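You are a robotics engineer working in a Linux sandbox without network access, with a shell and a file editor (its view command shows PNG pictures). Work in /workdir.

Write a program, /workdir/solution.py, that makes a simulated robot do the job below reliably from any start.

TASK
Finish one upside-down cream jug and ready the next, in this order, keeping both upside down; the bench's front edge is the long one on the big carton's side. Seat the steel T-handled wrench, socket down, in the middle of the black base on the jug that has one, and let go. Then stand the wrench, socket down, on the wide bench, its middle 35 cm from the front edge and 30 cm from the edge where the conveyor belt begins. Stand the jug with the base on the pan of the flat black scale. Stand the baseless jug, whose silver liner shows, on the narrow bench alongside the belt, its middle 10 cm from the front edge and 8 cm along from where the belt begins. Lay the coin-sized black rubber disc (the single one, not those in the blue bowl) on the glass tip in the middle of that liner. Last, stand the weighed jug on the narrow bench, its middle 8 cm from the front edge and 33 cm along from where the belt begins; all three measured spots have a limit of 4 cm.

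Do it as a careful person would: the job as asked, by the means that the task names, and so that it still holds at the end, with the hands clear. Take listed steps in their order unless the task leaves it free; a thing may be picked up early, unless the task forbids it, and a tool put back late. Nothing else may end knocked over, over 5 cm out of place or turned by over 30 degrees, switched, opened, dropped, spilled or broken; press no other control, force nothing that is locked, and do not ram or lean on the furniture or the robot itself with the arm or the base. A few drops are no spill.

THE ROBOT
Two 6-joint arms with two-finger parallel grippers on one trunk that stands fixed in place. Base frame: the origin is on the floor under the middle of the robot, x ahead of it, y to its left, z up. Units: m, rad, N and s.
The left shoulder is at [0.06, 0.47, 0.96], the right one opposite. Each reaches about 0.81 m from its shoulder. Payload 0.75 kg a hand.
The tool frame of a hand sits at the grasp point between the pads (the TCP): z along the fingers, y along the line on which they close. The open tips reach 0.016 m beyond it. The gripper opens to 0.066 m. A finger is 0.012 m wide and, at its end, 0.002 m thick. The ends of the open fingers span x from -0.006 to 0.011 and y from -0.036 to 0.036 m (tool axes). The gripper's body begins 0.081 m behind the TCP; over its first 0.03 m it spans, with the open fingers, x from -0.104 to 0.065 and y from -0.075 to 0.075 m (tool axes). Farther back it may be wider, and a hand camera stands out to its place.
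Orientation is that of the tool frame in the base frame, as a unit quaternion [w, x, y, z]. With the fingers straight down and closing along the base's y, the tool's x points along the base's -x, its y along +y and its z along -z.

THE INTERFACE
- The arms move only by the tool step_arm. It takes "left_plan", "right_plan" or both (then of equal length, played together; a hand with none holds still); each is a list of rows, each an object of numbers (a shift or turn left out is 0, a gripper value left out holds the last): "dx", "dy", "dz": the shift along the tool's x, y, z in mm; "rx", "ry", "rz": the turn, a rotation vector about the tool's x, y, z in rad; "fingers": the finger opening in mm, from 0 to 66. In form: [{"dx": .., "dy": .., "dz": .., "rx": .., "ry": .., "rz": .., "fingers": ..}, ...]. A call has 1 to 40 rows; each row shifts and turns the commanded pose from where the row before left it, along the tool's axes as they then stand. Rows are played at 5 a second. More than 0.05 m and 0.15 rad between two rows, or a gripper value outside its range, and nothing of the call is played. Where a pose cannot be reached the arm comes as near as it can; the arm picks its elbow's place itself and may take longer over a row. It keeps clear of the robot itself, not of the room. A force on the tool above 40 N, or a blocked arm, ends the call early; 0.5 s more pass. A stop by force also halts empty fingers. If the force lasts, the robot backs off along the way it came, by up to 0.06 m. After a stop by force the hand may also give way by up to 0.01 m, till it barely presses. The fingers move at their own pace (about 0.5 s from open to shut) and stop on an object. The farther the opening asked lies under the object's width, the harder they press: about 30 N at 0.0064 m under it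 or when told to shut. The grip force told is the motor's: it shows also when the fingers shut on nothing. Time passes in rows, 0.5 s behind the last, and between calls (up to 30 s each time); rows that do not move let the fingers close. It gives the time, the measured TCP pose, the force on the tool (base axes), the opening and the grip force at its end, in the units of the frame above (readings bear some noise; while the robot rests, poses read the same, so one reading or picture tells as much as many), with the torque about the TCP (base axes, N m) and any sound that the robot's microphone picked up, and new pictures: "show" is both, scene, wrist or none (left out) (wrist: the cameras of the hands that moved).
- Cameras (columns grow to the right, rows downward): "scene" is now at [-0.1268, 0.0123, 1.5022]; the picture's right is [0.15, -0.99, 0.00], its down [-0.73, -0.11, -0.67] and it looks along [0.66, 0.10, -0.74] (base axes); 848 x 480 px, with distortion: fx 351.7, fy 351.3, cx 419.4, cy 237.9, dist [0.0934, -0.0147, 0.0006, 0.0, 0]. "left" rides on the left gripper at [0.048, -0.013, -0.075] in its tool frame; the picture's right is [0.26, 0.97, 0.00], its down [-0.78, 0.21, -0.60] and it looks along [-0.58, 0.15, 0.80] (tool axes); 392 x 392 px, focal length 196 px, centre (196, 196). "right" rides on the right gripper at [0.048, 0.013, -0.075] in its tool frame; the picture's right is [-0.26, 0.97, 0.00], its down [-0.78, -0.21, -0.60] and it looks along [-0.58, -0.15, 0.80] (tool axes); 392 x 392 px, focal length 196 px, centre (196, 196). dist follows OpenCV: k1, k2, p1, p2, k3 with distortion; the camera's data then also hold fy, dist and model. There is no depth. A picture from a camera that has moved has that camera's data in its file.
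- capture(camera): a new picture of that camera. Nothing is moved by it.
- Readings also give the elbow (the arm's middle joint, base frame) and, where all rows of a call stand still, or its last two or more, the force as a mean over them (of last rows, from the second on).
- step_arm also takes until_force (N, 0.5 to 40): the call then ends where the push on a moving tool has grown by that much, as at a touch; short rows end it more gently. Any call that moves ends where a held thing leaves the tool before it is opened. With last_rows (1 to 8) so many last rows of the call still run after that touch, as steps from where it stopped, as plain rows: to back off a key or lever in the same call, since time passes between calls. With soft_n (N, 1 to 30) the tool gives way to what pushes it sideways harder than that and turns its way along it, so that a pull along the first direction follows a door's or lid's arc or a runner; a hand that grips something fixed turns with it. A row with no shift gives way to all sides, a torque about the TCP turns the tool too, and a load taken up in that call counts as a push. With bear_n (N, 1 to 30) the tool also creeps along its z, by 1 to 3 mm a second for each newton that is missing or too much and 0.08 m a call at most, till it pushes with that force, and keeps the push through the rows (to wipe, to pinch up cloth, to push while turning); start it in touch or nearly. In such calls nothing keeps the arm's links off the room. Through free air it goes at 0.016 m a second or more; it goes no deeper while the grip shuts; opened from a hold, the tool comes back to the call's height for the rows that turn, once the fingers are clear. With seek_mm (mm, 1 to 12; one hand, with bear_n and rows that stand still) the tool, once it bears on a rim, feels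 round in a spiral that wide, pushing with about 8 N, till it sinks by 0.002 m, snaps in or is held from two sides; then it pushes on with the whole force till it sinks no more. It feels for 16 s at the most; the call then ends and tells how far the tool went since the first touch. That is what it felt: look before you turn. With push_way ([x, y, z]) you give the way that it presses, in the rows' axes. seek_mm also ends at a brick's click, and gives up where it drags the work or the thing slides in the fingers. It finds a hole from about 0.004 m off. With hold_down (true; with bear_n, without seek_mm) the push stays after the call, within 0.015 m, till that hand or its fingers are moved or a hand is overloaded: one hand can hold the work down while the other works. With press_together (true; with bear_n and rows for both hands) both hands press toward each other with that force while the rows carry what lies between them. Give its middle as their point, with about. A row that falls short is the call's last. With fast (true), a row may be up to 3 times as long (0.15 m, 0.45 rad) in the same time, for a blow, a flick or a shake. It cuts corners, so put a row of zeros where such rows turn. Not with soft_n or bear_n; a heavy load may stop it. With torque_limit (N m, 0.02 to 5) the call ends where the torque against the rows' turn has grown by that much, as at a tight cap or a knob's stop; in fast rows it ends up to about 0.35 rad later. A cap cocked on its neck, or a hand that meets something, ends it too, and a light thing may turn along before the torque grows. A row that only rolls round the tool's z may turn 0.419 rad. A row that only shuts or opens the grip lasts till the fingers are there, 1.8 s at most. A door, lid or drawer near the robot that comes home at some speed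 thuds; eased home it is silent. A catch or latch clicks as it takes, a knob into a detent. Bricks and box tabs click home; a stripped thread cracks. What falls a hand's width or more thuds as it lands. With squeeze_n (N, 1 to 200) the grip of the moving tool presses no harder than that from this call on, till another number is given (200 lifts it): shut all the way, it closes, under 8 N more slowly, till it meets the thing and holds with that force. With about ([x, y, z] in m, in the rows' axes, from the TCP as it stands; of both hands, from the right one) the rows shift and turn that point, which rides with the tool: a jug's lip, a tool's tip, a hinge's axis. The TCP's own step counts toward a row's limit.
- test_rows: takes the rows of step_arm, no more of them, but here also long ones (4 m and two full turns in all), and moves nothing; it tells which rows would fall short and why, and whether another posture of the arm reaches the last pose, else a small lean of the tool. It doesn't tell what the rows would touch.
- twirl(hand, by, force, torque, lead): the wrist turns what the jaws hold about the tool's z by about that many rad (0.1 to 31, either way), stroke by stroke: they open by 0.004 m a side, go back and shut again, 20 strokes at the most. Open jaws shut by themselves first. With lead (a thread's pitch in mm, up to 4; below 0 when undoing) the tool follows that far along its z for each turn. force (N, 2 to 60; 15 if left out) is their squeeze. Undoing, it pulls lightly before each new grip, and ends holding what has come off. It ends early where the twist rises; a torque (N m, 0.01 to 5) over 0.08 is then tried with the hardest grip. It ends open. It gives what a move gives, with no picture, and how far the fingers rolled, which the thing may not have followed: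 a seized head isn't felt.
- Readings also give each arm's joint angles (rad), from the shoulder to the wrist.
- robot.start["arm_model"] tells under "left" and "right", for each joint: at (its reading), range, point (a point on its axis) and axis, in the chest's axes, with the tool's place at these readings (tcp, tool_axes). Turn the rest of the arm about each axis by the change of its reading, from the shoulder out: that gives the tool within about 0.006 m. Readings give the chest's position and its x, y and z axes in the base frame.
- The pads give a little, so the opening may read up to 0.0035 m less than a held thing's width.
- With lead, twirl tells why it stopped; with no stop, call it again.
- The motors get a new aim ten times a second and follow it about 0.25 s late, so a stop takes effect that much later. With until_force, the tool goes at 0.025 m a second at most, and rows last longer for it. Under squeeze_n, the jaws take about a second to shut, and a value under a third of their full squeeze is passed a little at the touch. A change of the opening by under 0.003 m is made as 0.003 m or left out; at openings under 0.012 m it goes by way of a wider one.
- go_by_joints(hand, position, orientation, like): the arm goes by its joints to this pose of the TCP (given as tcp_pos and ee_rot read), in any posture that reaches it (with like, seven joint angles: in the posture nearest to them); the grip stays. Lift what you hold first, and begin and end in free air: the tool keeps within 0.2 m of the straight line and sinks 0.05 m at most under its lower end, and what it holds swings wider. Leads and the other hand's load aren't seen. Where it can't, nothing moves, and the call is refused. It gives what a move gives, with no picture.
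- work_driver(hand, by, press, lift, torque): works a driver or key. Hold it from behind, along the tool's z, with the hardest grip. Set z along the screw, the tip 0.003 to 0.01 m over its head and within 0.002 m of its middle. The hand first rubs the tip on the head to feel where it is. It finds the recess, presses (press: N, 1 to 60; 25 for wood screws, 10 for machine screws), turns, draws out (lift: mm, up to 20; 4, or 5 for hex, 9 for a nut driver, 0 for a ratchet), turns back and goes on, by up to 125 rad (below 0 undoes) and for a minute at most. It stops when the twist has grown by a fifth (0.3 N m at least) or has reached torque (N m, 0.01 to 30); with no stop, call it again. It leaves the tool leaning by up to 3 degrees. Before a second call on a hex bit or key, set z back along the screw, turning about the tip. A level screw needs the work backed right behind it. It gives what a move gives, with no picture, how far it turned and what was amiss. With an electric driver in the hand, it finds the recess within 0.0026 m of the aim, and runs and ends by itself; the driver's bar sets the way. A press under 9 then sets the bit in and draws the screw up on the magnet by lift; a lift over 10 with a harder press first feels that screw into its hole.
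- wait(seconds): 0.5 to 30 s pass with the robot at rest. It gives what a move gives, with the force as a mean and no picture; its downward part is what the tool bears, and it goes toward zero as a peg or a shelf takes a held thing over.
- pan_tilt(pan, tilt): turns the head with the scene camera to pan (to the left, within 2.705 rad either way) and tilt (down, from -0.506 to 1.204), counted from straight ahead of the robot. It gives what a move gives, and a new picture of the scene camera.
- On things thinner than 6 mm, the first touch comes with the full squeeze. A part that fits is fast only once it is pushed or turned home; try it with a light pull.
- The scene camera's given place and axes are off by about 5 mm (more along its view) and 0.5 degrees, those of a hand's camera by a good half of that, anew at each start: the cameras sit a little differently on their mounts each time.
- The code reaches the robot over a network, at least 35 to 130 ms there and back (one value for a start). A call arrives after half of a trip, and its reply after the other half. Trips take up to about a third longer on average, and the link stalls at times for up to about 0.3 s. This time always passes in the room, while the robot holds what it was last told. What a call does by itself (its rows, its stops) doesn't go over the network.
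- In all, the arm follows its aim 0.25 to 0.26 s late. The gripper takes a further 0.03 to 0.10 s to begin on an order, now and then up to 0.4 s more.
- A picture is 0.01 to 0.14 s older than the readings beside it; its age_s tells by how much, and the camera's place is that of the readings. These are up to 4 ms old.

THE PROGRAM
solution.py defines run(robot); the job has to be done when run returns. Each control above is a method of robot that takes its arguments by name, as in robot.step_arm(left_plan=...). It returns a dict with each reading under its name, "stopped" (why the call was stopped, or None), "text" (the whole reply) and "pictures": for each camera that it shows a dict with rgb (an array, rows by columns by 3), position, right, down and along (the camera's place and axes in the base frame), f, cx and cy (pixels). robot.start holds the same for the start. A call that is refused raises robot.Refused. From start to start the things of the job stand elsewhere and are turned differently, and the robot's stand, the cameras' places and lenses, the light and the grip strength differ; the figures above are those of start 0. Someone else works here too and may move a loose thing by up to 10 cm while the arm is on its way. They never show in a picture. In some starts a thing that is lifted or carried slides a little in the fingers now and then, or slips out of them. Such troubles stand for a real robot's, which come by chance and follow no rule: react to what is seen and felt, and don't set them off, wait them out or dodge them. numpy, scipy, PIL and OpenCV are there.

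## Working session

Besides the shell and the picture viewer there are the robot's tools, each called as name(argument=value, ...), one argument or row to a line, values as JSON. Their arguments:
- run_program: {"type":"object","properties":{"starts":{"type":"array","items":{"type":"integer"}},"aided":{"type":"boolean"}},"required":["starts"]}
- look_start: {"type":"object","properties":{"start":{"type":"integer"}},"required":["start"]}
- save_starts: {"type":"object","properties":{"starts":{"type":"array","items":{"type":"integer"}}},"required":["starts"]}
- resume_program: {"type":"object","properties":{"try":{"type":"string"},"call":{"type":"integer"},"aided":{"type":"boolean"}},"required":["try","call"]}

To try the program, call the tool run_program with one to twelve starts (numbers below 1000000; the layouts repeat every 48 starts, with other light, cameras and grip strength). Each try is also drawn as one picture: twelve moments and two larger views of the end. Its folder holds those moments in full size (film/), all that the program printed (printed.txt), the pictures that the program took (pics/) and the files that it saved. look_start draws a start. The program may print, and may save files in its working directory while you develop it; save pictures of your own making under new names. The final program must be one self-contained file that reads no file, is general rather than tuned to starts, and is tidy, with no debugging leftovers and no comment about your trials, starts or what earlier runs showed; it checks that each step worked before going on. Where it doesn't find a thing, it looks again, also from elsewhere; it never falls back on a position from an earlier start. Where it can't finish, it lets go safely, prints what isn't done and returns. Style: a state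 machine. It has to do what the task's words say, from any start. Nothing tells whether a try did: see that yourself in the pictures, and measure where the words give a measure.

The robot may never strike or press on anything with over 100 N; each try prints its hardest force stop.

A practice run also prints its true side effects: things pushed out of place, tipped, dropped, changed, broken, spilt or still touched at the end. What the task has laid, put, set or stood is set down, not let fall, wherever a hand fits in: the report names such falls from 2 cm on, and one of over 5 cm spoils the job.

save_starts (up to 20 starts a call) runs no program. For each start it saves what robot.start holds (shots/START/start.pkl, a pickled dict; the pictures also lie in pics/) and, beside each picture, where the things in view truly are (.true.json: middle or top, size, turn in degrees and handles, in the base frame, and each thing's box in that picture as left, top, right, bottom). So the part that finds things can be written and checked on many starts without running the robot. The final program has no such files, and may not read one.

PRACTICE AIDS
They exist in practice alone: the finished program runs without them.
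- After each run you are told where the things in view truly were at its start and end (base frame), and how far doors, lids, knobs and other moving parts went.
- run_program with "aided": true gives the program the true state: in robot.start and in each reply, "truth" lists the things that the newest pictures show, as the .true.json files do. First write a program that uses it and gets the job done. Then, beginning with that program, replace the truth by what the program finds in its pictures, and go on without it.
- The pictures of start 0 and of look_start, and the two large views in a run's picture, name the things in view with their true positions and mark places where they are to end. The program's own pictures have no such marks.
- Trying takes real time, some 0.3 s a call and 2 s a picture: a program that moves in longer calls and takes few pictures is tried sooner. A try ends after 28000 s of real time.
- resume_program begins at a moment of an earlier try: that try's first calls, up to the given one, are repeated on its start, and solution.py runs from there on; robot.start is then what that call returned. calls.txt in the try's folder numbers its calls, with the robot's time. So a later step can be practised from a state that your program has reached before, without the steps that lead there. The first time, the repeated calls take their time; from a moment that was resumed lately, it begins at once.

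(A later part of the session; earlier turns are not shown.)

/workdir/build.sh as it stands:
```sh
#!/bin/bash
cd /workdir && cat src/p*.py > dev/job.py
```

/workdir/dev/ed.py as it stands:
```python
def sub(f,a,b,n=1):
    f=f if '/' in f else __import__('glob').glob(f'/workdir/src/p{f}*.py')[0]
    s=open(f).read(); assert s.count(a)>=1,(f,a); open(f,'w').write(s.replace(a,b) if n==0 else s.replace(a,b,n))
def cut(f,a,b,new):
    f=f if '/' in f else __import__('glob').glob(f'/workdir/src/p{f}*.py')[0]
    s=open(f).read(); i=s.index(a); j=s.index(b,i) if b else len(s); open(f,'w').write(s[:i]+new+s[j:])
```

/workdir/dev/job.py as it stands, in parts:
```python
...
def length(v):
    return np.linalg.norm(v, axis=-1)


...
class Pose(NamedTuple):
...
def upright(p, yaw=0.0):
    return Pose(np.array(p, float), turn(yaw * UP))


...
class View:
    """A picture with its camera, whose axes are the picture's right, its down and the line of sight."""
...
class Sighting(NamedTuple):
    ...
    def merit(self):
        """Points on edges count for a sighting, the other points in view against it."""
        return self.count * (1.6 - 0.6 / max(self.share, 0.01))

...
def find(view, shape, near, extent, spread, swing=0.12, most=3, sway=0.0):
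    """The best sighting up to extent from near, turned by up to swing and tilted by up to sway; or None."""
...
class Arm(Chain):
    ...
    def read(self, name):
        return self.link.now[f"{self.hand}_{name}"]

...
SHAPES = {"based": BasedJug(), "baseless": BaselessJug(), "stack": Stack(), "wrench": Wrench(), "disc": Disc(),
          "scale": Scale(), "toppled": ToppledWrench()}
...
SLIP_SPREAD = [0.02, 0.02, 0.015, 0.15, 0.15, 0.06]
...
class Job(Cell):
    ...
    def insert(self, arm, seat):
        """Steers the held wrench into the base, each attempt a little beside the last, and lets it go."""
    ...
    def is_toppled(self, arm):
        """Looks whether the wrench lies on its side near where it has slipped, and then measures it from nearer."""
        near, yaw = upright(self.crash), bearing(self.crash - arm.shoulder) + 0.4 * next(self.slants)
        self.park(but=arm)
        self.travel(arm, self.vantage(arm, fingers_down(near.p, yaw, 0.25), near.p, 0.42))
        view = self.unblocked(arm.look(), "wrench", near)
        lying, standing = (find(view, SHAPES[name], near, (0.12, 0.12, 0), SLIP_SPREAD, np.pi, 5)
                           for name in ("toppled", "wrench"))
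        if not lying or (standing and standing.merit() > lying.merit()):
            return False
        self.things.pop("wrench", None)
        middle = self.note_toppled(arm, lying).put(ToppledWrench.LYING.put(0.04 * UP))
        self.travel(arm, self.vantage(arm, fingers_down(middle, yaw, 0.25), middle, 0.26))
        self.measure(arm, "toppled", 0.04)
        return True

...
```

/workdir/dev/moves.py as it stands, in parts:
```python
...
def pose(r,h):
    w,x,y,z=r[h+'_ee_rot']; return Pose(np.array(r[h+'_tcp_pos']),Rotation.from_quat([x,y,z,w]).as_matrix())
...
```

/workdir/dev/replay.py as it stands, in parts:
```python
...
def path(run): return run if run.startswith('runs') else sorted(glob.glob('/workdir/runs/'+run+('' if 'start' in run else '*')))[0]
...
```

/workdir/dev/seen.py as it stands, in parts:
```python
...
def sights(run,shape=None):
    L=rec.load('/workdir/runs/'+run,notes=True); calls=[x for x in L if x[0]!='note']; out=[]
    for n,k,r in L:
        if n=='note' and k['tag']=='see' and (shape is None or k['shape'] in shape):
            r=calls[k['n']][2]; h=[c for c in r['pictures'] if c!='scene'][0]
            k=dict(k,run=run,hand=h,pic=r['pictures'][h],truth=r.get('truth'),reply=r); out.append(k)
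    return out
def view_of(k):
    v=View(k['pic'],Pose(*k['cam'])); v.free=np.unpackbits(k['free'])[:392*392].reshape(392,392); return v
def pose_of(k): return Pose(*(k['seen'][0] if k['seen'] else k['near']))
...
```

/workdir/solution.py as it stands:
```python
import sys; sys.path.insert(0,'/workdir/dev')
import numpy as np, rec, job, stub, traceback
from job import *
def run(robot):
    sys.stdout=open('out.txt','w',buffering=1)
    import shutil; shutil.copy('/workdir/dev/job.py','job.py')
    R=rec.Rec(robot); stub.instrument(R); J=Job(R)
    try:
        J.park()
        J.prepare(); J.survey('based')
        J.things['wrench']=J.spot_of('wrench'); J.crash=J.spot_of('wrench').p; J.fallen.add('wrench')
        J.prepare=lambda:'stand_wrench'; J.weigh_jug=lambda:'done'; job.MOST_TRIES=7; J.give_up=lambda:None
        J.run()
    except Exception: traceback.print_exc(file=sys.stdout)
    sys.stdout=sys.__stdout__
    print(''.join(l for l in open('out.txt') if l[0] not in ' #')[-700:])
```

View /workdir/runs/064_start168/film.png

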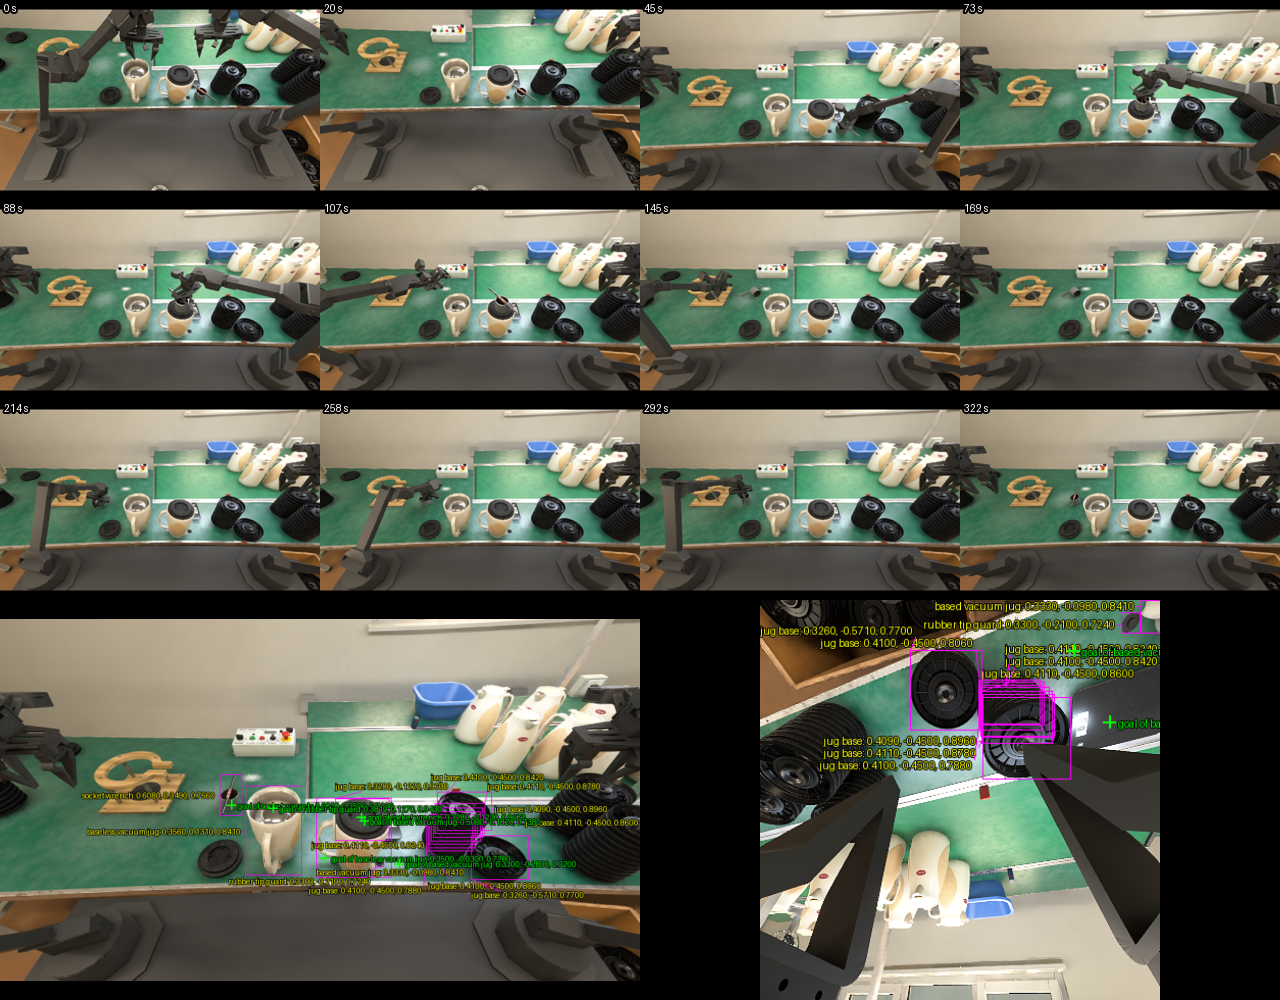

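```bash
cd /workdir; cat src/p5_cell.py
```

```text
# ---------------------------------------------------------------- looking and handling

SHAPES = {"based": BasedJug(), "baseless": BaselessJug(), "stack": Stack(), "wrench": Wrench(), "disc": Disc(),
          "scale": Scale(), "toppled": ToppledWrench()}
JUG_OF = {"wrench": "based", "disc": "baseless"}
BENCH_HEIGHT = 0.72
GAZES = [(0.0, 0.8), (0.25, 0.7), (-0.25, 0.9)]
LOOKOUTS = [("right", 0.22, -0.3), ("right", 0.2, -0.12), ("right", 0.2, -0.48),
            ("left", 0.25, 0.1), ("left", 0.3, 0.32)]
# For the left hand: x, y, z, yaw and lean of poses that put the fingers before various backgrounds.
BACKDROPS = [(0.38, 0.3, 1.16, -0.5, 0.2), (0.38, 0.5, 1.2, 0.0, 1.05), (0.28, 0.52, 1.15, 0.0, 0.1),
             (0.4, 0.35, 1.16, 0.5, 0.2), (0.38, 0.5, 1.2, -0.4, 0.9), (0.42, 0.25, 1.16, -1.0, 0.4)]
HEAD_SPREAD = [0.02, 0.02, 0.015, 0.005, 0.005, 0.1]
HAND_SPREAD = [0.02, 0.02, 0.015, 0.04, 0.04, 0.06]
SLIP_SPREAD = [0.02, 0.02, 0.015, 0.15, 0.15, 0.06]
CLOSE_SPREAD = [0.006, 0.006, 0.004, 0.012, 0.012, 0.01]


class Cell:
    """The robot at the bench: where the things are, and how they are found, taken and set down.

    Poses are kept as the head's camera finds them; each arm adds its own offset."""

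    def __init__(self, robot):
        self.link = Link(robot)
        self.arms = {hand: Arm(self.link, hand) for hand in SIDE}
        self.bench = None
        self.things = {}           # the poses of those that no hand holds
        self.riding = {}           # the poses, in its frame, of those that were seen to lie on a jug
        self.false_leads = []      # names and poses of things that a hand did not find there
        self.tried_holds = []
        self.fallen = set()        # things that have slipped from a hand and not been set down since
        self.crash = None          # the place over which the wrench has slipped, till it is taken again
        self.is_flipped = False    # whether the disc lies on its knob

    def holder(self, name):
        return next((arm for arm in self.arms.values() if arm.load and arm.load.name == name), None)

    def nearer(self, point):
        return min(self.arms.values(), key=lambda arm: length(arm.shoulder - point))

    def on_jug(self, name):
        return name in self.things and self.things[name].p[2] > BENCH_HEIGHT + 0.1

    def is_wedged(self):
        return "disc" in self.riding and length(self.riding["disc"].p[:2]) > WedgedDisc.NEAREST

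    def pan(self):
        return self.things["scale"] @ upright(Scale.middle + Scale.top * UP)

    # ---- the head's camera

    def head_views(self):
        """Pictures from one gaze after another, each brought in line with the bench."""
        for pan, tilt in GAZES:
            view = View(self.link.call("pan_tilt", pan=pan, tilt=tilt)["pictures"]["scene"])
            near = self.bench or upright((0.33, 0.0, BENCH_HEIGHT))
            extent = (0.03, 0.03, 0.0) if self.bench else (0.2, 0.32, 0.0)
            seen = find(view, Bench(), near, extent, [0.02, 0.02, 0.0005, 0.002, 0.002, 0.05])
            if seen:
                self.bench = self.bench or upright(seen.pose.p, seen.pose.yaw())
                view.pose = self.bench @ upright(seen.pose.p, seen.pose.yaw()).inverse() @ view.pose
                yield view

    def unblocked(self, view, name, pose, offset=0.0):
        """The view less the things that may hide the named one at the pose, and less its lookalikes."""
        def distance(key, at):
            return length(at.put(SHAPES[key].top * UP) - view.pose.p)

        others = [(key, at.shifted(offset)) for key, at in self.things.items() if key != name]
        hiding = [(SHAPES[key], at) for key, at in others if at.p[2] + SHAPES[key].top > pose.p[2] + 0.05
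                  and (name == "disc" or distance(key, at) < distance(name, pose))]
        leads = [at.shifted(offset) for key, at in self.false_leads if key == name]
        lookalikes = [(SHAPES[name], at) for at in leads if sum(length(at.p - other.p) < 0.02 for other in leads) > 1]
        return view.without(*hiding, *lookalikes)

    def spot_in(self, view, name, near, extent, swing):
        """The pose of a thing in the head's picture, slid along the line of sight to the height of near."""
        shape, view = SHAPES[name], self.unblocked(view, name, near)
        seen = find(view, shape, near, (*extent, 0), HEAD_SPREAD, swing, 5 if extent[0] > 0.1 else 2)
        if not seen or seen.share < 0.55:
            return None
        middle, eye = seen.pose.put(shape.top / 2 * UP), view.pose.p
        middle = eye + (middle - eye) * (near.p[2] + shape.top / 2 - eye[2]) / (middle[2] - eye[2])
        if any(SHAPES[key].gap(at.local(middle)) < -0.025 for key, at in self.things.items() if key != name):
            return None
        return upright(middle - shape.top / 2 * UP, seen.pose.yaw())

    def spot(self, view, name):
        """Looks where the thing was left, and then all over the bench."""
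        places = [(self.things[name], (0.03, 0.03), 0.2)] if name in self.things and not self.on_jug(name) else []
        if name == "wrench" and "based" in self.things:
            places.append((self.things["based"].shifted(BasedJug.SEAT * UP), (0.02, 0.02), np.pi))
        if name == "based" and "scale" in self.things:
            places.append((self.pan(), (0.04, 0.04), np.pi))
        along, half = {"disc": (0.0, 0.48), "wrench": (0.05, 0.51)}.get(name, (0.0, 0.56))    # off the spare bases
        places.append((self.bench @ upright((0.24, along, 0.0)), (0.24, half), np.pi))
        for place in places:
            pose = self.spot_in(view, name, *place)
            if pose:
                self.things[name] = pose
                return True
        return False

    def survey(self, *needed):
        """Finds the tall things and the needed ones anew; what the head misses, the hands look for."""
        self.park()
        missing = [name for name in SHAPES if (name in needed or SHAPES[name].top > 0.05)
                   and not self.holder(name) and name not in self.riding]
        for view in self.head_views():
            missing = [name for name in missing if not self.spot(view, name)]
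            if not set(missing) & set(needed):
                break
        if not self.bench:
            raise Trouble("the bench is not in sight")
        for name in set(missing) & set(needed):
            self.hunt(name)
        for name, pose in self.riding.items():
            self.things[name] = self.things[JUG_OF[name]] @ pose

    # ---- the hands' cameras

    def calibrate(self, arm):
        """Measures the camera's mount against the fingers, which show best in a blend of several pictures."""
        pictures, sightings, side = [arm.picture()], [], SIDE[arm.hand]
        stated = arm.read_pose().inverse() @ camera_of(pictures[0])
        for x, y, z, yaw, lean in BACKDROPS:
            self.travel(arm, fingers_down((x, y * side, z), yaw * side, lean))
            newest = arm.picture()
            sightings += [find_fingers([newest, *others], stated, arm.width())
                          for count in range(3) for others in combinations(pictures, count)]
            pictures.append(newest)
            best = max(sightings, key=Sighting.merit)
            if best.share > 0.9:
                break
        if best.share < 0.7:
            raise Trouble(f"the {arm.hand} camera does not show the fingers")
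        arm.mount = best.pose.inverse() @ stated

    def vantage(self, arm, tool, point, distance):
        """A pose like the tool's, with the wrist bent the same way, from which the point shows above the fingers."""
        toward, options = unit(np.cross(tool.R[:, 2], (point - arm.shoulder) * [1, 1, 0])), []
        like = arm.solve(tool)
        for lean, share in grid([0.0, 0.15, 0.3, 0.45], [1.0, 0.85, 0.7]):
            R = turn(lean * toward) @ tool.R
            pose = Pose(point - R @ (arm.mount.p + share * distance * np.array([-0.17, 0.0, 1.0])), R)
            cost = arm.strain(pose, like) + 4 * lean + 8 * (1 - share)
            if cost < 12 and self.room(arm, arm.solve(pose, like)) > 0.015:
                options.append((-cost, pose))
        return leading(options, 1)[0] if options else backed(tool, 0.09)

    def hunt(self, name):
        """Looks for a thing from above, from one place after another."""
        for hand, *place in LOOKOUTS:
            arm = self.arms[hand]
            near = (self.bench @ upright((*place, 0.0))).shifted(arm.offset)
            self.park(but=arm)
            self.travel(arm, self.vantage(arm, fingers_down(near.p, -0.3 * SIDE[hand], 0.15), near.p, 0.46))
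            view = self.unblocked(arm.look(), name, near, arm.offset)
            seen = find(view, SHAPES[name], near, (0.15, 0.15, 0), HAND_SPREAD, np.pi, 5)
            if seen and seen.share > 0.55 and (name != "wrench" or seen.count > 100):
                pose = seen.pose if name == "disc" else arm.level(seen.pose)
                self.things[name] = upright((*(pose.p - arm.offset)[:2], BENCH_HEIGHT), pose.yaw())
                return
        self.false_leads.clear()
        if JUG_OF.get(name) in self.things:    # the next look goes to its jug
            self.things[name] = self.things[JUG_OF[name]].shifted(SHAPES[JUG_OF[name]].SEAT * UP)
        raise Lost(f"the {name} is not to be found")

    def measure(self, arm, name, extent, view=None):
        """The pose of a thing as this hand finds it, up to extent from where it is thought to be.

        What lies on a jug is measured together with that jug."""
        view = self.unblocked(view or arm.look(), name, self.things[name].shifted(arm.offset), arm.offset)
        if arm.load:
            view = view.without((arm.load.shape, arm.tool() @ arm.load.pose))
        if name == "toppled":
            near, extents = self.things[name].shifted(arm.offset), (extent, extent, extent / 2)
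            return self.note_toppled(arm, find(view, SHAPES[name], near, extents, SLIP_SPREAD, 0.08, 2, 0.09))
        if name not in self.riding:
            shape = FlippedDisc() if name == "disc" and self.is_flipped else SHAPES[name]
            return self.locate(arm, name, shape, extent, view)
        shape, swing = (WrenchedJug(self.riding[name]), 0.12) if name == "wrench" else (BaselessJug(), 0.0)
        pose = self.locate(arm, JUG_OF[name], shape, extent, view, swing) @ self.riding[name]
        self.things[name] = pose.shifted(-arm.offset)
        return pose

    def note_toppled(self, arm, seen):
        """Keeps the toppled wrench where this hand finds it, for the head does not; gives that pose."""
        if not seen:
            raise Trouble("the toppled wrench is not where it was")
        arm.offset = (seen.pose.p[2] - BENCH_HEIGHT) * UP
        self.things["toppled"] = seen.pose.shifted(-arm.offset)
        return seen.pose

    def locate(self, arm, name, shape, extent, view, swing=0.12):
        """Finds an upright thing in a hand's picture and corrects that arm's offset.

        It also corrects the skew where all of the thing shows large: the disc from near, the others from afar,
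        and a jug from just above it."""
        near, far, is_disc = self.things[name].shifted(arm.offset), extent > 0.02, name == "disc"
        spread, swaying = np.array(HAND_SPREAD if far else CLOSE_SPREAD), far and not is_disc
        if not isinstance(shape, Jug):
            spread[3:] = np.maximum(spread[3:], [0.07, 0.07, 0.05] if is_disc else [0.04, 0.04, 0.05])
        elif arm.is_laden():
            spread[3:5] = np.maximum(spread[3:5], 0.02)
        extents = (extent, extent, 0.018 if swaying else min(extent, 0.01))
        seen = find(view, shape, near, extents, spread, swing * far, 3 if far else 2, 0.07 * swaying)
        if not seen:
            self.false_leads += [(name, self.things[name])] * (far and is_disc)
            self.is_flipped = self.is_flipped and not is_disc
            if far and not arm.load:    # corrections from another posture may mislead
                arm.offset, arm.skew = np.zeros(3), np.eye(3)
            raise Trouble(f"the {name} is not where it was")
        if far != is_disc or arm.is_laden():
            pose = arm.level(seen.pose)
        else:
            pose = seen.pose.turned(-seen.pose.tilt(), seen.pose.put(shape.top * UP))
        arm.offset = pose.p - self.things[name].p
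        self.things[name] = upright(self.things[name].p, pose.yaw())
        return pose

    def check_load(self, arm, view=None):
        """Makes sure that the hand still holds its load, and measures how that sits in the fingers.

        A load that has swung too far to be levelled keeps its former turn: it rights itself when it is set down."""
        load, tool = arm.load, arm.tool()
        if not arm.holds():
            raise Trouble(f"the {load.name} has slipped from the fingers")
        shape = SHAPES[load.name].gripped(arm.width(), load.pose.R[1])
        seen = find_held(view or arm.look(), shape, tool, tool @ load.pose)
        if seen.share > shape.held_share and seen.count >= 15:
            pose = tool.inverse() @ seen.pose
            is_askew = length((load.hold.tool @ pose).tilt()) > load.hold.play
            arm.load = load._replace(shape=shape, pose=Pose(pose.p, load.pose.R) if is_askew else pose,
                                     is_askew=is_askew)

    # ---- getting about

    def gaps(self, points, but=None):
        """How near the points come to each of the things, to the jig and to the bench."""
        gaps = [SHAPES[name].room(pose.local(points)).min() for name, pose in self.things.items() if name != but]
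        if self.bench:
            gaps.append(Bench().room(self.bench.local(points)).min())
        return np.array([*gaps, points[:, 2].min() - BENCH_HEIGHT + 0.01])

    def clearance(self, points, but=None):
        return self.gaps(points, but).min()

    def room(self, arm, q):
        """The least distance of the arm, its fingers and its load from the things and the bench."""
        tool = arm.tool(q)
        points = [arm.body(q), tool.put(grid([0.004], [-0.04, 0.0, 0.04], [0.016, -0.03]))]
        if arm.load:
            points.append((tool @ arm.load.pose).put(arm.load.shape.skin()))
        return self.clearance(np.vstack(points) - arm.offset)

    def raised(self, arm, q, height, least):
        """Joint angles with the tool lifted to a height, and drawn in by least or as far as the reach needs."""
        tool = arm.tool(q)
        inward = unit((arm.shoulder - tool.p) * [1, 1, 0])
        for d in np.arange(least, 0.26, 0.02) if height > tool.p[2] else ():
            high = arm.solve(tool.shifted((height - tool.p[2]) * UP + d * inward), q)
            if margin(high) > 0.06 and arm.stretch(high) < (max(0.54, arm.stretch(q) - 0.005) if arm.load else 0.57):
                return high
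        return q

    def routes(self, arm, start, end):
        """Lists of joint angles that lead from start to end, the lowest first, each with the room that it may lack."""
        bends_over = bool(start[4] * end[4] < 0)
        for share in (0.85, 0.7, 0.55) if arm.is_overdrawn(start) or (arm.is_laden() and bends_over) else ():
            folded = start if bends_over else arm.folded(start)
            swivelled = np.r_[end[0], folded[1:]]
            drawn_in = swivelled + share * (end - swivelled)
            drawn_in[1] = max(drawn_in[1], start[1])
            drawn_in = arm.oriented(drawn_in, arm.forward(end).R, end)
            straight = [np.r_[swivelled[:3], q[3], 0.0, q[5]] for q in (start, drawn_in)]    # keeps the load level
            yield [start, folded, swivelled, *straight * bends_over, drawn_in, end], 0.018
        first, last = arm.tool(start), arm.tool(end)
        for inward in (0.0, 0.015, 0.03, 0.045) if arm.load and not arm.is_laden() else ():
            brink = arm.solve(last.shifted(0.6 * (first.p - last.p) * [1, 1, 0]), end)
            if margin(brink) > 0.06:    # the light disc goes no higher than its goal
                yield [start, self.raised(arm, start, (first.p[2] + last.p[2]) / 2, inward), brink, end], 0.008
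        low = max(first.p[2], last.p[2]) + 0.03
        heights = [(0, 0), (0, low), (low, low), (0, HIGH), (HIGH, 0), (HIGH, HIGH), (HIGH + 0.08, HIGH + 0.08)]
        for (out, home), inward in product(heights, (0.0, 0.06, 0.12)):
            yield [start, self.raised(arm, start, out, inward), self.raised(arm, end, home, inward), end], 0.0
        for inward in (0.0, 0.03, 0.06):    # by steps, so as to keep to a straight line in a gap between the jugs
            out, home = ([self.raised(arm, q, HIGH - below, inward * (1 - 3 * below)) for below in (0.24, 0.12, 0.0)]
                         for q in (start, end))
            yield [start, *out, *home[::-1], end], 0.0

    def travel(self, arm, goal, then=None, bent_as_now=False):
        """Goes to a pose in free air, over the things if they are in the way, in a posture that suits the next."""
        start, routes = arm.joints(), []
        end = arm.solve(goal, arm.posture(then or goal, start if arm.load or bent_as_now else None))
        if margin(end) < 0.01:
            raise Trouble(f"the {arm.hand} arm cannot reach {np.round(goal.p, 2)}")
        for stops, allowed in self.routes(arm, start, end):
            path = [start] + [q for a, b in zip(stops, stops[1:]) if a is not b
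                              for q in arm.swung(a, b, 0.16 if arm.load else 0.25)]
            rooms, places = np.array([self.room(arm, q) for q in path]), np.array([arm.tool(q).p for q in path])
            from_ends = [rooms[k] - 0.004 + 0.15 * length(places - places[k]) for k in (0, -1)]
            routes.append(((np.minimum(np.minimum(*from_ends), 0.035) - rooms).max(), len(routes), path[1:]))
            if routes[-1][0] <= allowed:
                break
        lack, _, path = min(routes)
        if lack > 0.02:
            raise Trouble(f"the {arm.hand} arm has no free way")
        arm.swing(path, fingers=WIDE_OPEN if not arm.load and rooms[0] > 0.01 else None)

    def park(self, but=None):
        for arm in self.arms.values():
            rest = fingers_down((0.28, 0.52 * SIDE[arm.hand], 1.15), 0.0, 0.1)
            if arm.load:
                rest = Pose(rest.p, turn(wrap(-bearing(-arm.tool().R[:, 0])) * UP) @ arm.tool().R)
            if arm is not but and length(arm.tool().p - rest.p) > 0.04:
                self.travel(arm, rest)

    # ---- taking and setting down

    def choose(self, name, goals, holds=None):
        """The arm, hold and goal that suit best, or None. The goals come as (pose, cost)."""
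        pose, options = self.things[name], []
        for arm in self.arms.values():
            tried = [hold.tool for *who, hold in self.tried_holds if who == [arm, name]]
            for hold in holds or HOLDS[name]:
                tool = pose.shifted(arm.offset) @ hold.tool
                _, sloping, leaning = tool.R[2] - hold.tool.R[2]
                cost = hold.cost + arm.strain(tool) + 15 * abs(sloping) + 8 * max(leaning, 0)
                if cost < 14:
                    cost += 0.3 * arm.strain(backed(tool, 0.07)) + self.lifting_cost(arm, tool, name, hold)
                if cost < 14:
                    cost += 0.5 * min(sum(length(turn_of(other.R.T @ hold.tool.R)) < 0.3 for other in tried), 4) ** 2
                    options.append((cost + self.crowding(arm, tool, name), arm, hold))
        best, choice = 28.0, None
        for cost, arm, hold in sorted(options, key=lambda option: option[0]):
            taken = arm.solve(pose.shifted(arm.offset) @ hold.tool)
            for goal, extra in goals:
                if cost + extra < best:
                    tool = goal.shifted(arm.offset) @ hold.tool
                    total = cost + extra + self.placing_cost(arm, tool, name, taken, best - cost - extra)
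                    if total < best:
                        best, choice = total, (arm, hold, goal)
        return choice

    def lifting_cost(self, arm, tool, name, hold):
        """From the bench, a load has to be lifted by the shoulder, which is too weak with the wrist far out.

        From a jug, the wrench should be carried near enough for the hand to reach the bench under it."""
        cost, q = 0.3 * arm.strain(tool.shifted(0.04 * UP)), arm.solve(tool)
        if name == "wrench" and self.on_jug(name):
            carried = arm.tool(arm.folded(q)) @ hold.tool.inverse()
            cost += 60 * max(length((carried.p - arm.shoulder)[:2]) - 0.62, 0)
        elif name not in ("disc", "toppled"):
            beyond = arm.wrist_reach(q) - LIFTING_REACH
            cost += 100 * max(beyond + 0.03, 0) + 500 * max(beyond, 0)
        return cost

    def placing_cost(self, arm, tool, name, before, enough=np.inf):
        """How hard it is to set a thing down with the tool at this pose, coming from the joint angles before."""
        q = arm.posture(tool, before)
        cost = arm.strain(tool, q) + 0.3 * arm.strain(tool.shifted(0.04 * UP), q)
        if cost >= enough:
            return cost
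        cost += 0.3 * arm.strain(backed(tool, 0.06), q) + OVERTURN * (q[4] * before[4] < 0)
        return cost + self.crowding(arm, tool, name)

    def crowding(self, arm, tool, name):
        """The cost of coming near the other things, at this pose or on the way in and out."""
        postures = [q for q in (arm.solve(tool), arm.solve(backed(tool, 0.06))) if q is not None]
        gaps = self.gaps(np.vstack([arm.body(q) for q in postures]) - arm.offset, name)
        return np.inf if gaps.min() < 0.006 else np.interp(gaps, [0.006, 0.018, 0.035], [6.5, 1.7, 0.0]).sum()

    def approach(self, arm, name, hold):
        """Brings the open fingers round a thing; gives its pose.

        The wrist stays bent the same way, since offset and skew hold only for that posture."""
        shape, pose = SHAPES[name], self.things[name].shifted(arm.offset)
        self.tried_holds.append((arm, name, hold))
        self.park(but=arm)
        distance = 0.27 if isinstance(shape, Jug) else 0.22
        self.travel(arm, self.vantage(arm, pose @ hold.tool, pose.put(shape.top * UP), distance), then=pose @ hold.tool)
        pose = self.measure(arm, name, 0.04)
        self.travel(arm, backed(pose @ hold.tool, 0.06), then=pose @ hold.tool, bent_as_now=True)
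        pose = self.measure(arm, name, 0.012)
        arm.move(backed(pose @ hold.tool, 0.04), fingers=hold.opening)
        if name == "disc":
            return self.straddle_disc(arm, hold)
        arm.settle(backed(pose @ hold.tool, 0.04), 0.003)
        arm.move(backed(pose @ hold.tool, 0.008), speed=0.05)
        arm.settle(pose @ hold.tool, 0.002)
        arm.relax()
        return pose

    def take(self, arm, name, hold):
        pose = self.approach(arm, name, hold)
        held = arm.tool().inverse() @ pose
        width = arm.grip(0.0, hold.force)
        if name == "wrench" and width > hold.widths[1]:    # only the fingers' tips have got it
            arm.grip(hold.opening)
            arm.settle(backed(arm.tool(), -0.012), 0.002)
            arm.relax()
            width = arm.grip(0.0, hold.force)
        if not hold.widths[0] <= width <= hold.widths[1]:
            raise Trouble(f"the fingers did not shut on the {name} as they should")
        held = held.shifted((hold.tool.inverse().p - held.p) * LEFT + (name == "disc") * 0.0012 * held.R[:, 2])
        arm.load = Load(name, SHAPES[name], hold, held, pose, width, arm.sag.copy())
        self.things.pop(name)
        self.riding.pop(name, None)
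        self.fallen.discard(name)
        self.crash = None

    def straddle_disc(self, arm, hold):
        """Stands the open fingers' tips beside the disc, on what it lies on; gives the disc's pose."""
        view = arm.look()
        pose = self.measure(arm, "disc", 0.008, view)
        view.pose = arm.tool() @ arm.mount
        if not self.is_wedged() and SHAPES["disc"].shows_hole(view, pose) != self.is_flipped:
            self.is_flipped = not self.is_flipped
            raise Trouble("the disc lies the other way up")
        for press in (0.008, 0.009, 0.01, 0.011):
            arm.move((pose @ hold.tool).shifted(0.012 * UP), speed=0.04)
            arm.move((pose @ hold.tool).shifted(0.005 * UP), speed=0.03)
            arm.send([arm.aim.shifted(-press * UP)])
            arm.relax()
            pose = self.measure(arm, "disc", 0.006)
            back, aside, deep = (pose @ hold.tool).local(arm.tool().p)
            if -0.003 < back < 0.002 and abs(aside) < 0.0025 and deep > -0.0008:
                break
        return pose

    def holding(self, arm, pose):
        """The tool's pose that puts the load at the given one."""
        return pose @ arm.load.pose.inverse()

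    def lift(self, arm, height):
        origin = arm.load.origin
        arm.rise(height)
        self.check_load(arm)
        lack = origin.p[2] + height - (arm.tool() @ arm.load.pose).p[2]
        if isinstance(arm.load.shape, Jug):
            arm.move(self.holding(arm, upright(origin.p + height * UP, origin.yaw())), speed=0.05)
        elif lack > 0.006:
            arm.rise(lack)
        if (arm.tool() @ arm.load.pose).p[2] < origin.p[2] + 0.3 * height:
            self.set_down(arm, height)
            raise Trouble(f"the {arm.hand} arm cannot lift in this posture")

    def lift_clear(self, arm):
        """Lifts the load off what it may touch."""
        skin = (arm.tool() @ arm.load.pose).put(arm.load.shape.skin())
        if self.clearance(skin - arm.offset) < 0.014:
            with suppress(Trouble):
                arm.rise(0.028)

    def carry(self, arm, goal):
        """Takes the load to its goal and sets it down: a jug low over the bench, the others over what is in the way."""
        goal = goal.shifted(arm.offset)
        if isinstance(arm.load.shape, Jug):
            self.glide(arm, goal, max(goal.p[2], arm.load.origin.p[2]) + 0.02)
        else:
            self.travel(arm, self.holding(arm, goal.shifted(0.04 * UP)), then=self.holding(arm, goal))
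        for height in (0.02, 0.012):
            self.check_load(arm)
            arm.move(self.holding(arm, goal.shifted(height * UP)), speed=0.04)
        self.set_down(arm, 0.04)

    def glide(self, arm, goal, height):
        """Carries the load upright and in a straight line, at the given level of its foot."""
        start = arm.tool() @ arm.load.pose
        yaw, by = start.yaw(), wrap(goal.yaw() - start.yaw())
        way = [upright((*(start.p + (goal.p - start.p) * s)[:2], height), yaw + by * s) for s in np.arange(1, 6) / 5]
        arm.move(*[self.holding(arm, pose) for pose in way], speed=0.08)

    def set_down(self, arm, most):
        if not arm.touch_down(0.008 if isinstance(arm.load.shape, Jug) else 0.005, most):
            raise Trouble(f"nothing is under the {arm.load.name}")
        self.release(arm)

    def unload(self, arm):
        """Notes the load as standing on what is under it: its jug, the scale or the bench."""
        name, pose = arm.load.name, (arm.tool() @ arm.load.pose).shifted(-arm.offset)
        foot = np.r_[pose.p[:2], BENCH_HEIGHT]
        if name in JUG_OF and length((foot - self.things[JUG_OF[name]].p)[:2]) < Jug.RIM:
            foot[2] += SHAPES[JUG_OF[name]].SEAT
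        elif "scale" in self.things and SHAPES["scale"].room(self.things["scale"].local(foot)) < 0:
            foot[2] += Scale.top
        self.things[name] = upright(foot, pose.yaw())
        arm.load, arm.sag = None, arm.load.sag

    def release(self, arm):
        opening = arm.load.hold.opening + arm.load.hold.parting
        self.unload(arm)
        self.withdraw(arm, opening)

    def withdraw(self, arm, opening):
        """Opens the fingers and draws them back the way they came."""
        tool = arm.tool()
        arm.relax()
        arm.grip(opening)
        arm.move(backed(tool, 0.02), speed=0.04)
        with suppress(Trouble):
            arm.move(backed(tool, 0.06))
```

```bash
cd /workdir; cat dev/seen.py | head -40; sed -n 1,110p src/p0_head.py | head -40; ls runs | tail -40
```

```text
import sys,glob; sys.path.insert(0,'/workdir/dev')
from job import *; import rec, draw; from mont import mont
np.set_printoptions(linewidth=200,suppress=True,precision=1)
def sights(run,shape=None):
    L=rec.load('/workdir/runs/'+run,notes=True); calls=[x for x in L if x[0]!='note']; out=[]
    for n,k,r in L:
        if n=='note' and k['tag']=='see' and (shape is None or k['shape'] in shape):
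            r=calls[k['n']][2]; h=[c for c in r['pictures'] if c!='scene'][0]
            k=dict(k,run=run,hand=h,pic=r['pictures'][h],truth=r.get('truth'),reply=r); out.append(k)
    return out
def view_of(k):
    v=View(k['pic'],Pose(*k['cam'])); v.free=np.unpackbits(k['free'])[:392*392].reshape(392,392); return v
def pose_of(k): return Pose(*(k['seen'][0] if k['seen'] else k['near']))
def crop(v,things,point,half,k=4,g=.7):
    im=draw.overlay(v,things,k,g); c=((v.project(point)+.5)*k).astype(int); h=half*k
    return np.pad(im,((h,h),(h,h),(0,0)))[max(c[1],0):max(c[1],0)+2*h,max(c[0],0):max(c[0],0)+2*h].copy()
"""Finishes one upside-down jug and readies the next, as a state machine.

The head camera finds the bench and the things. A hand's own camera then measures each thing
against the fingers before it is taken, and every step is checked before the next one begins.
"""
from contextlib import suppress
from copy import copy
from itertools import combinations, cycle, groupby, product
from typing import NamedTuple

import cv2
import numpy as np
from scipy.spatial.transform import Rotation

# ---------------------------------------------------------------- geometry

AHEAD, LEFT, UP = np.eye(3)
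ALL_ROUND = np.arange(-12, 12) * np.pi / 12


class Trouble(Exception):
    """A step did not work; the state machine looks again and retries."""


class Refusal(Trouble):
    """The robot did not take a call, and nothing has moved."""


class Overload(Trouble):
    """A move was stopped by force."""


class Lost(Trouble):
    """A thing was looked for everywhere, in vain."""


def unit(v):
    return v / np.maximum(np.linalg.norm(v, axis=-1, keepdims=True), 1e-12)


051_start34
052_start34
053_start130
053_start34
053_start82
054_start144
054_start148
054_start153
054_start160
054_start165
054_start166
054_start167
054_start168
054_start169
054_start170
054_start172
054_start173
055_start153
055_start172
056_start1
056_start14
056_start172
056_start6
057_start153
058_start153
059_start153
060_start200
060_start201
060_start40
060_start41
060_start42
060_start43
060_start44
060_start45
060_start46
060_start47
061_start201
062_start201
063_start201
064_start168
```

```bash
cd /workdir; nproc; cat > /tmp/fp.py <<'E'
import sys; sys.path.insert(0,'/workdir/dev')
from seen import *
import os
run=sys.argv[1]
S=sights(run)
n=0
for k in S:
    if k['shape'] not in ('Wrench','BasedJug','BaselessJug','Disc'): continue
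    v=view_of(k); p=pose_of(k)
    d=length(v.pose.p-np.r_[p.p[:2],.72])
    if d<0.24 or p.p[2]>0.745: continue
    if k.get('kind',k.get('what','find'))!='find': continue
    near=upright((*p.p[:2],.72))
    v=View(k['pic'],Pose(*k['cam']))
    lying,standing=(find(v,SHAPES[nm],near,(.12,.12,0),SLIP_SPREAD,np.pi,5) for nm in ('toppled','wrench'))
    f=lambda s:'-' if not s else '%.2f/%d m%.1f'%(s.share,s.count,s.merit())
    bad=lying and not(standing and standing.merit()>lying.merit())
    print(run,k['n'],k['shape'],'d%.2f'%d,'lying',f(lying),'standing',f(standing),'FALSE' if bad else '',flush=True)
    n+=1
    if n>=9: break
E
for r in 144 148 153 160 165 166 167 169 170 172 173; do echo 054_start$r; done | timeout 240 xargs -P 4 -n 1 ./py /tmp/fp.py > /tmp/fp.txt 2>&1; wc -l /tmp/fp.txt; grep -v 'lying - ' /tmp/fp.txt | head -40; grep -c 'lying - ' /tmp/fp.txt
```

```text
2
91 /tmp/fp.txt
054_start148 13 Wrench d0.28 lying 0.58/91 m50.8 standing 0.64/138 m90.6 
054_start144 13 Wrench d0.28 lying 0.62/98 m62.6 standing 0.78/173 m143.0 
054_start148 29 BasedJug d0.39 lying 0.62/90 m57.0 standing - FALSE
88
```

```bash
cd /workdir; PYTHONPATH=dev python3 - <<'E'
from ed import *
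sub('6','if not lying or (standing and standing.merit() > lying.merit()):','if not lying or lying.share < 0.65 or (standing and standing.merit() > lying.merit()):')
E
./build.sh; awk 'length>120' dev/job.py; python3 - <<'E'
import re,ast,collections
s=open('/workdir/dev/job.py').read(); t=ast.parse(s)
names=set()
for n in ast.walk(t):
    if isinstance(n,(ast.FunctionDef,ast.ClassDef)): names.add(n.name)
    if isinstance(n,ast.Name) and isinstance(n.ctx,ast.Store): names.add(n.id)
    if isinstance(n,ast.Attribute) and isinstance(n.ctx,ast.Store): names.add(n.attr)
c=collections.Counter(re.findall(r'\w+',s))
print('once only:',[n for n in names if c[n]<2])
E
grep -n 'open(\|pickle\|imwrite\|truth\|print(' dev/job.py; grep -n -i 'trial\|start [0-9]\|earlier run\|debug' dev/job.py; cp -r src src_run065; cp dev/job.py solution.py; cp solution.py solution_run065.py; ./py -c "import solution" 2>&1 | tail -2
```

```text
once only: ['__matmul__']
1950:                print(f"Trouble while {self.STEPS[state]}: {trouble}.")
1954:            print("The job is done.")
1957:            print("Not done: " + "; ".join(list(self.STEPS.values())[list(self.STEPS).index(state):]) + ".")
2124:                print(f"Trouble with the {arm.load.name}: {trouble}.")
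```

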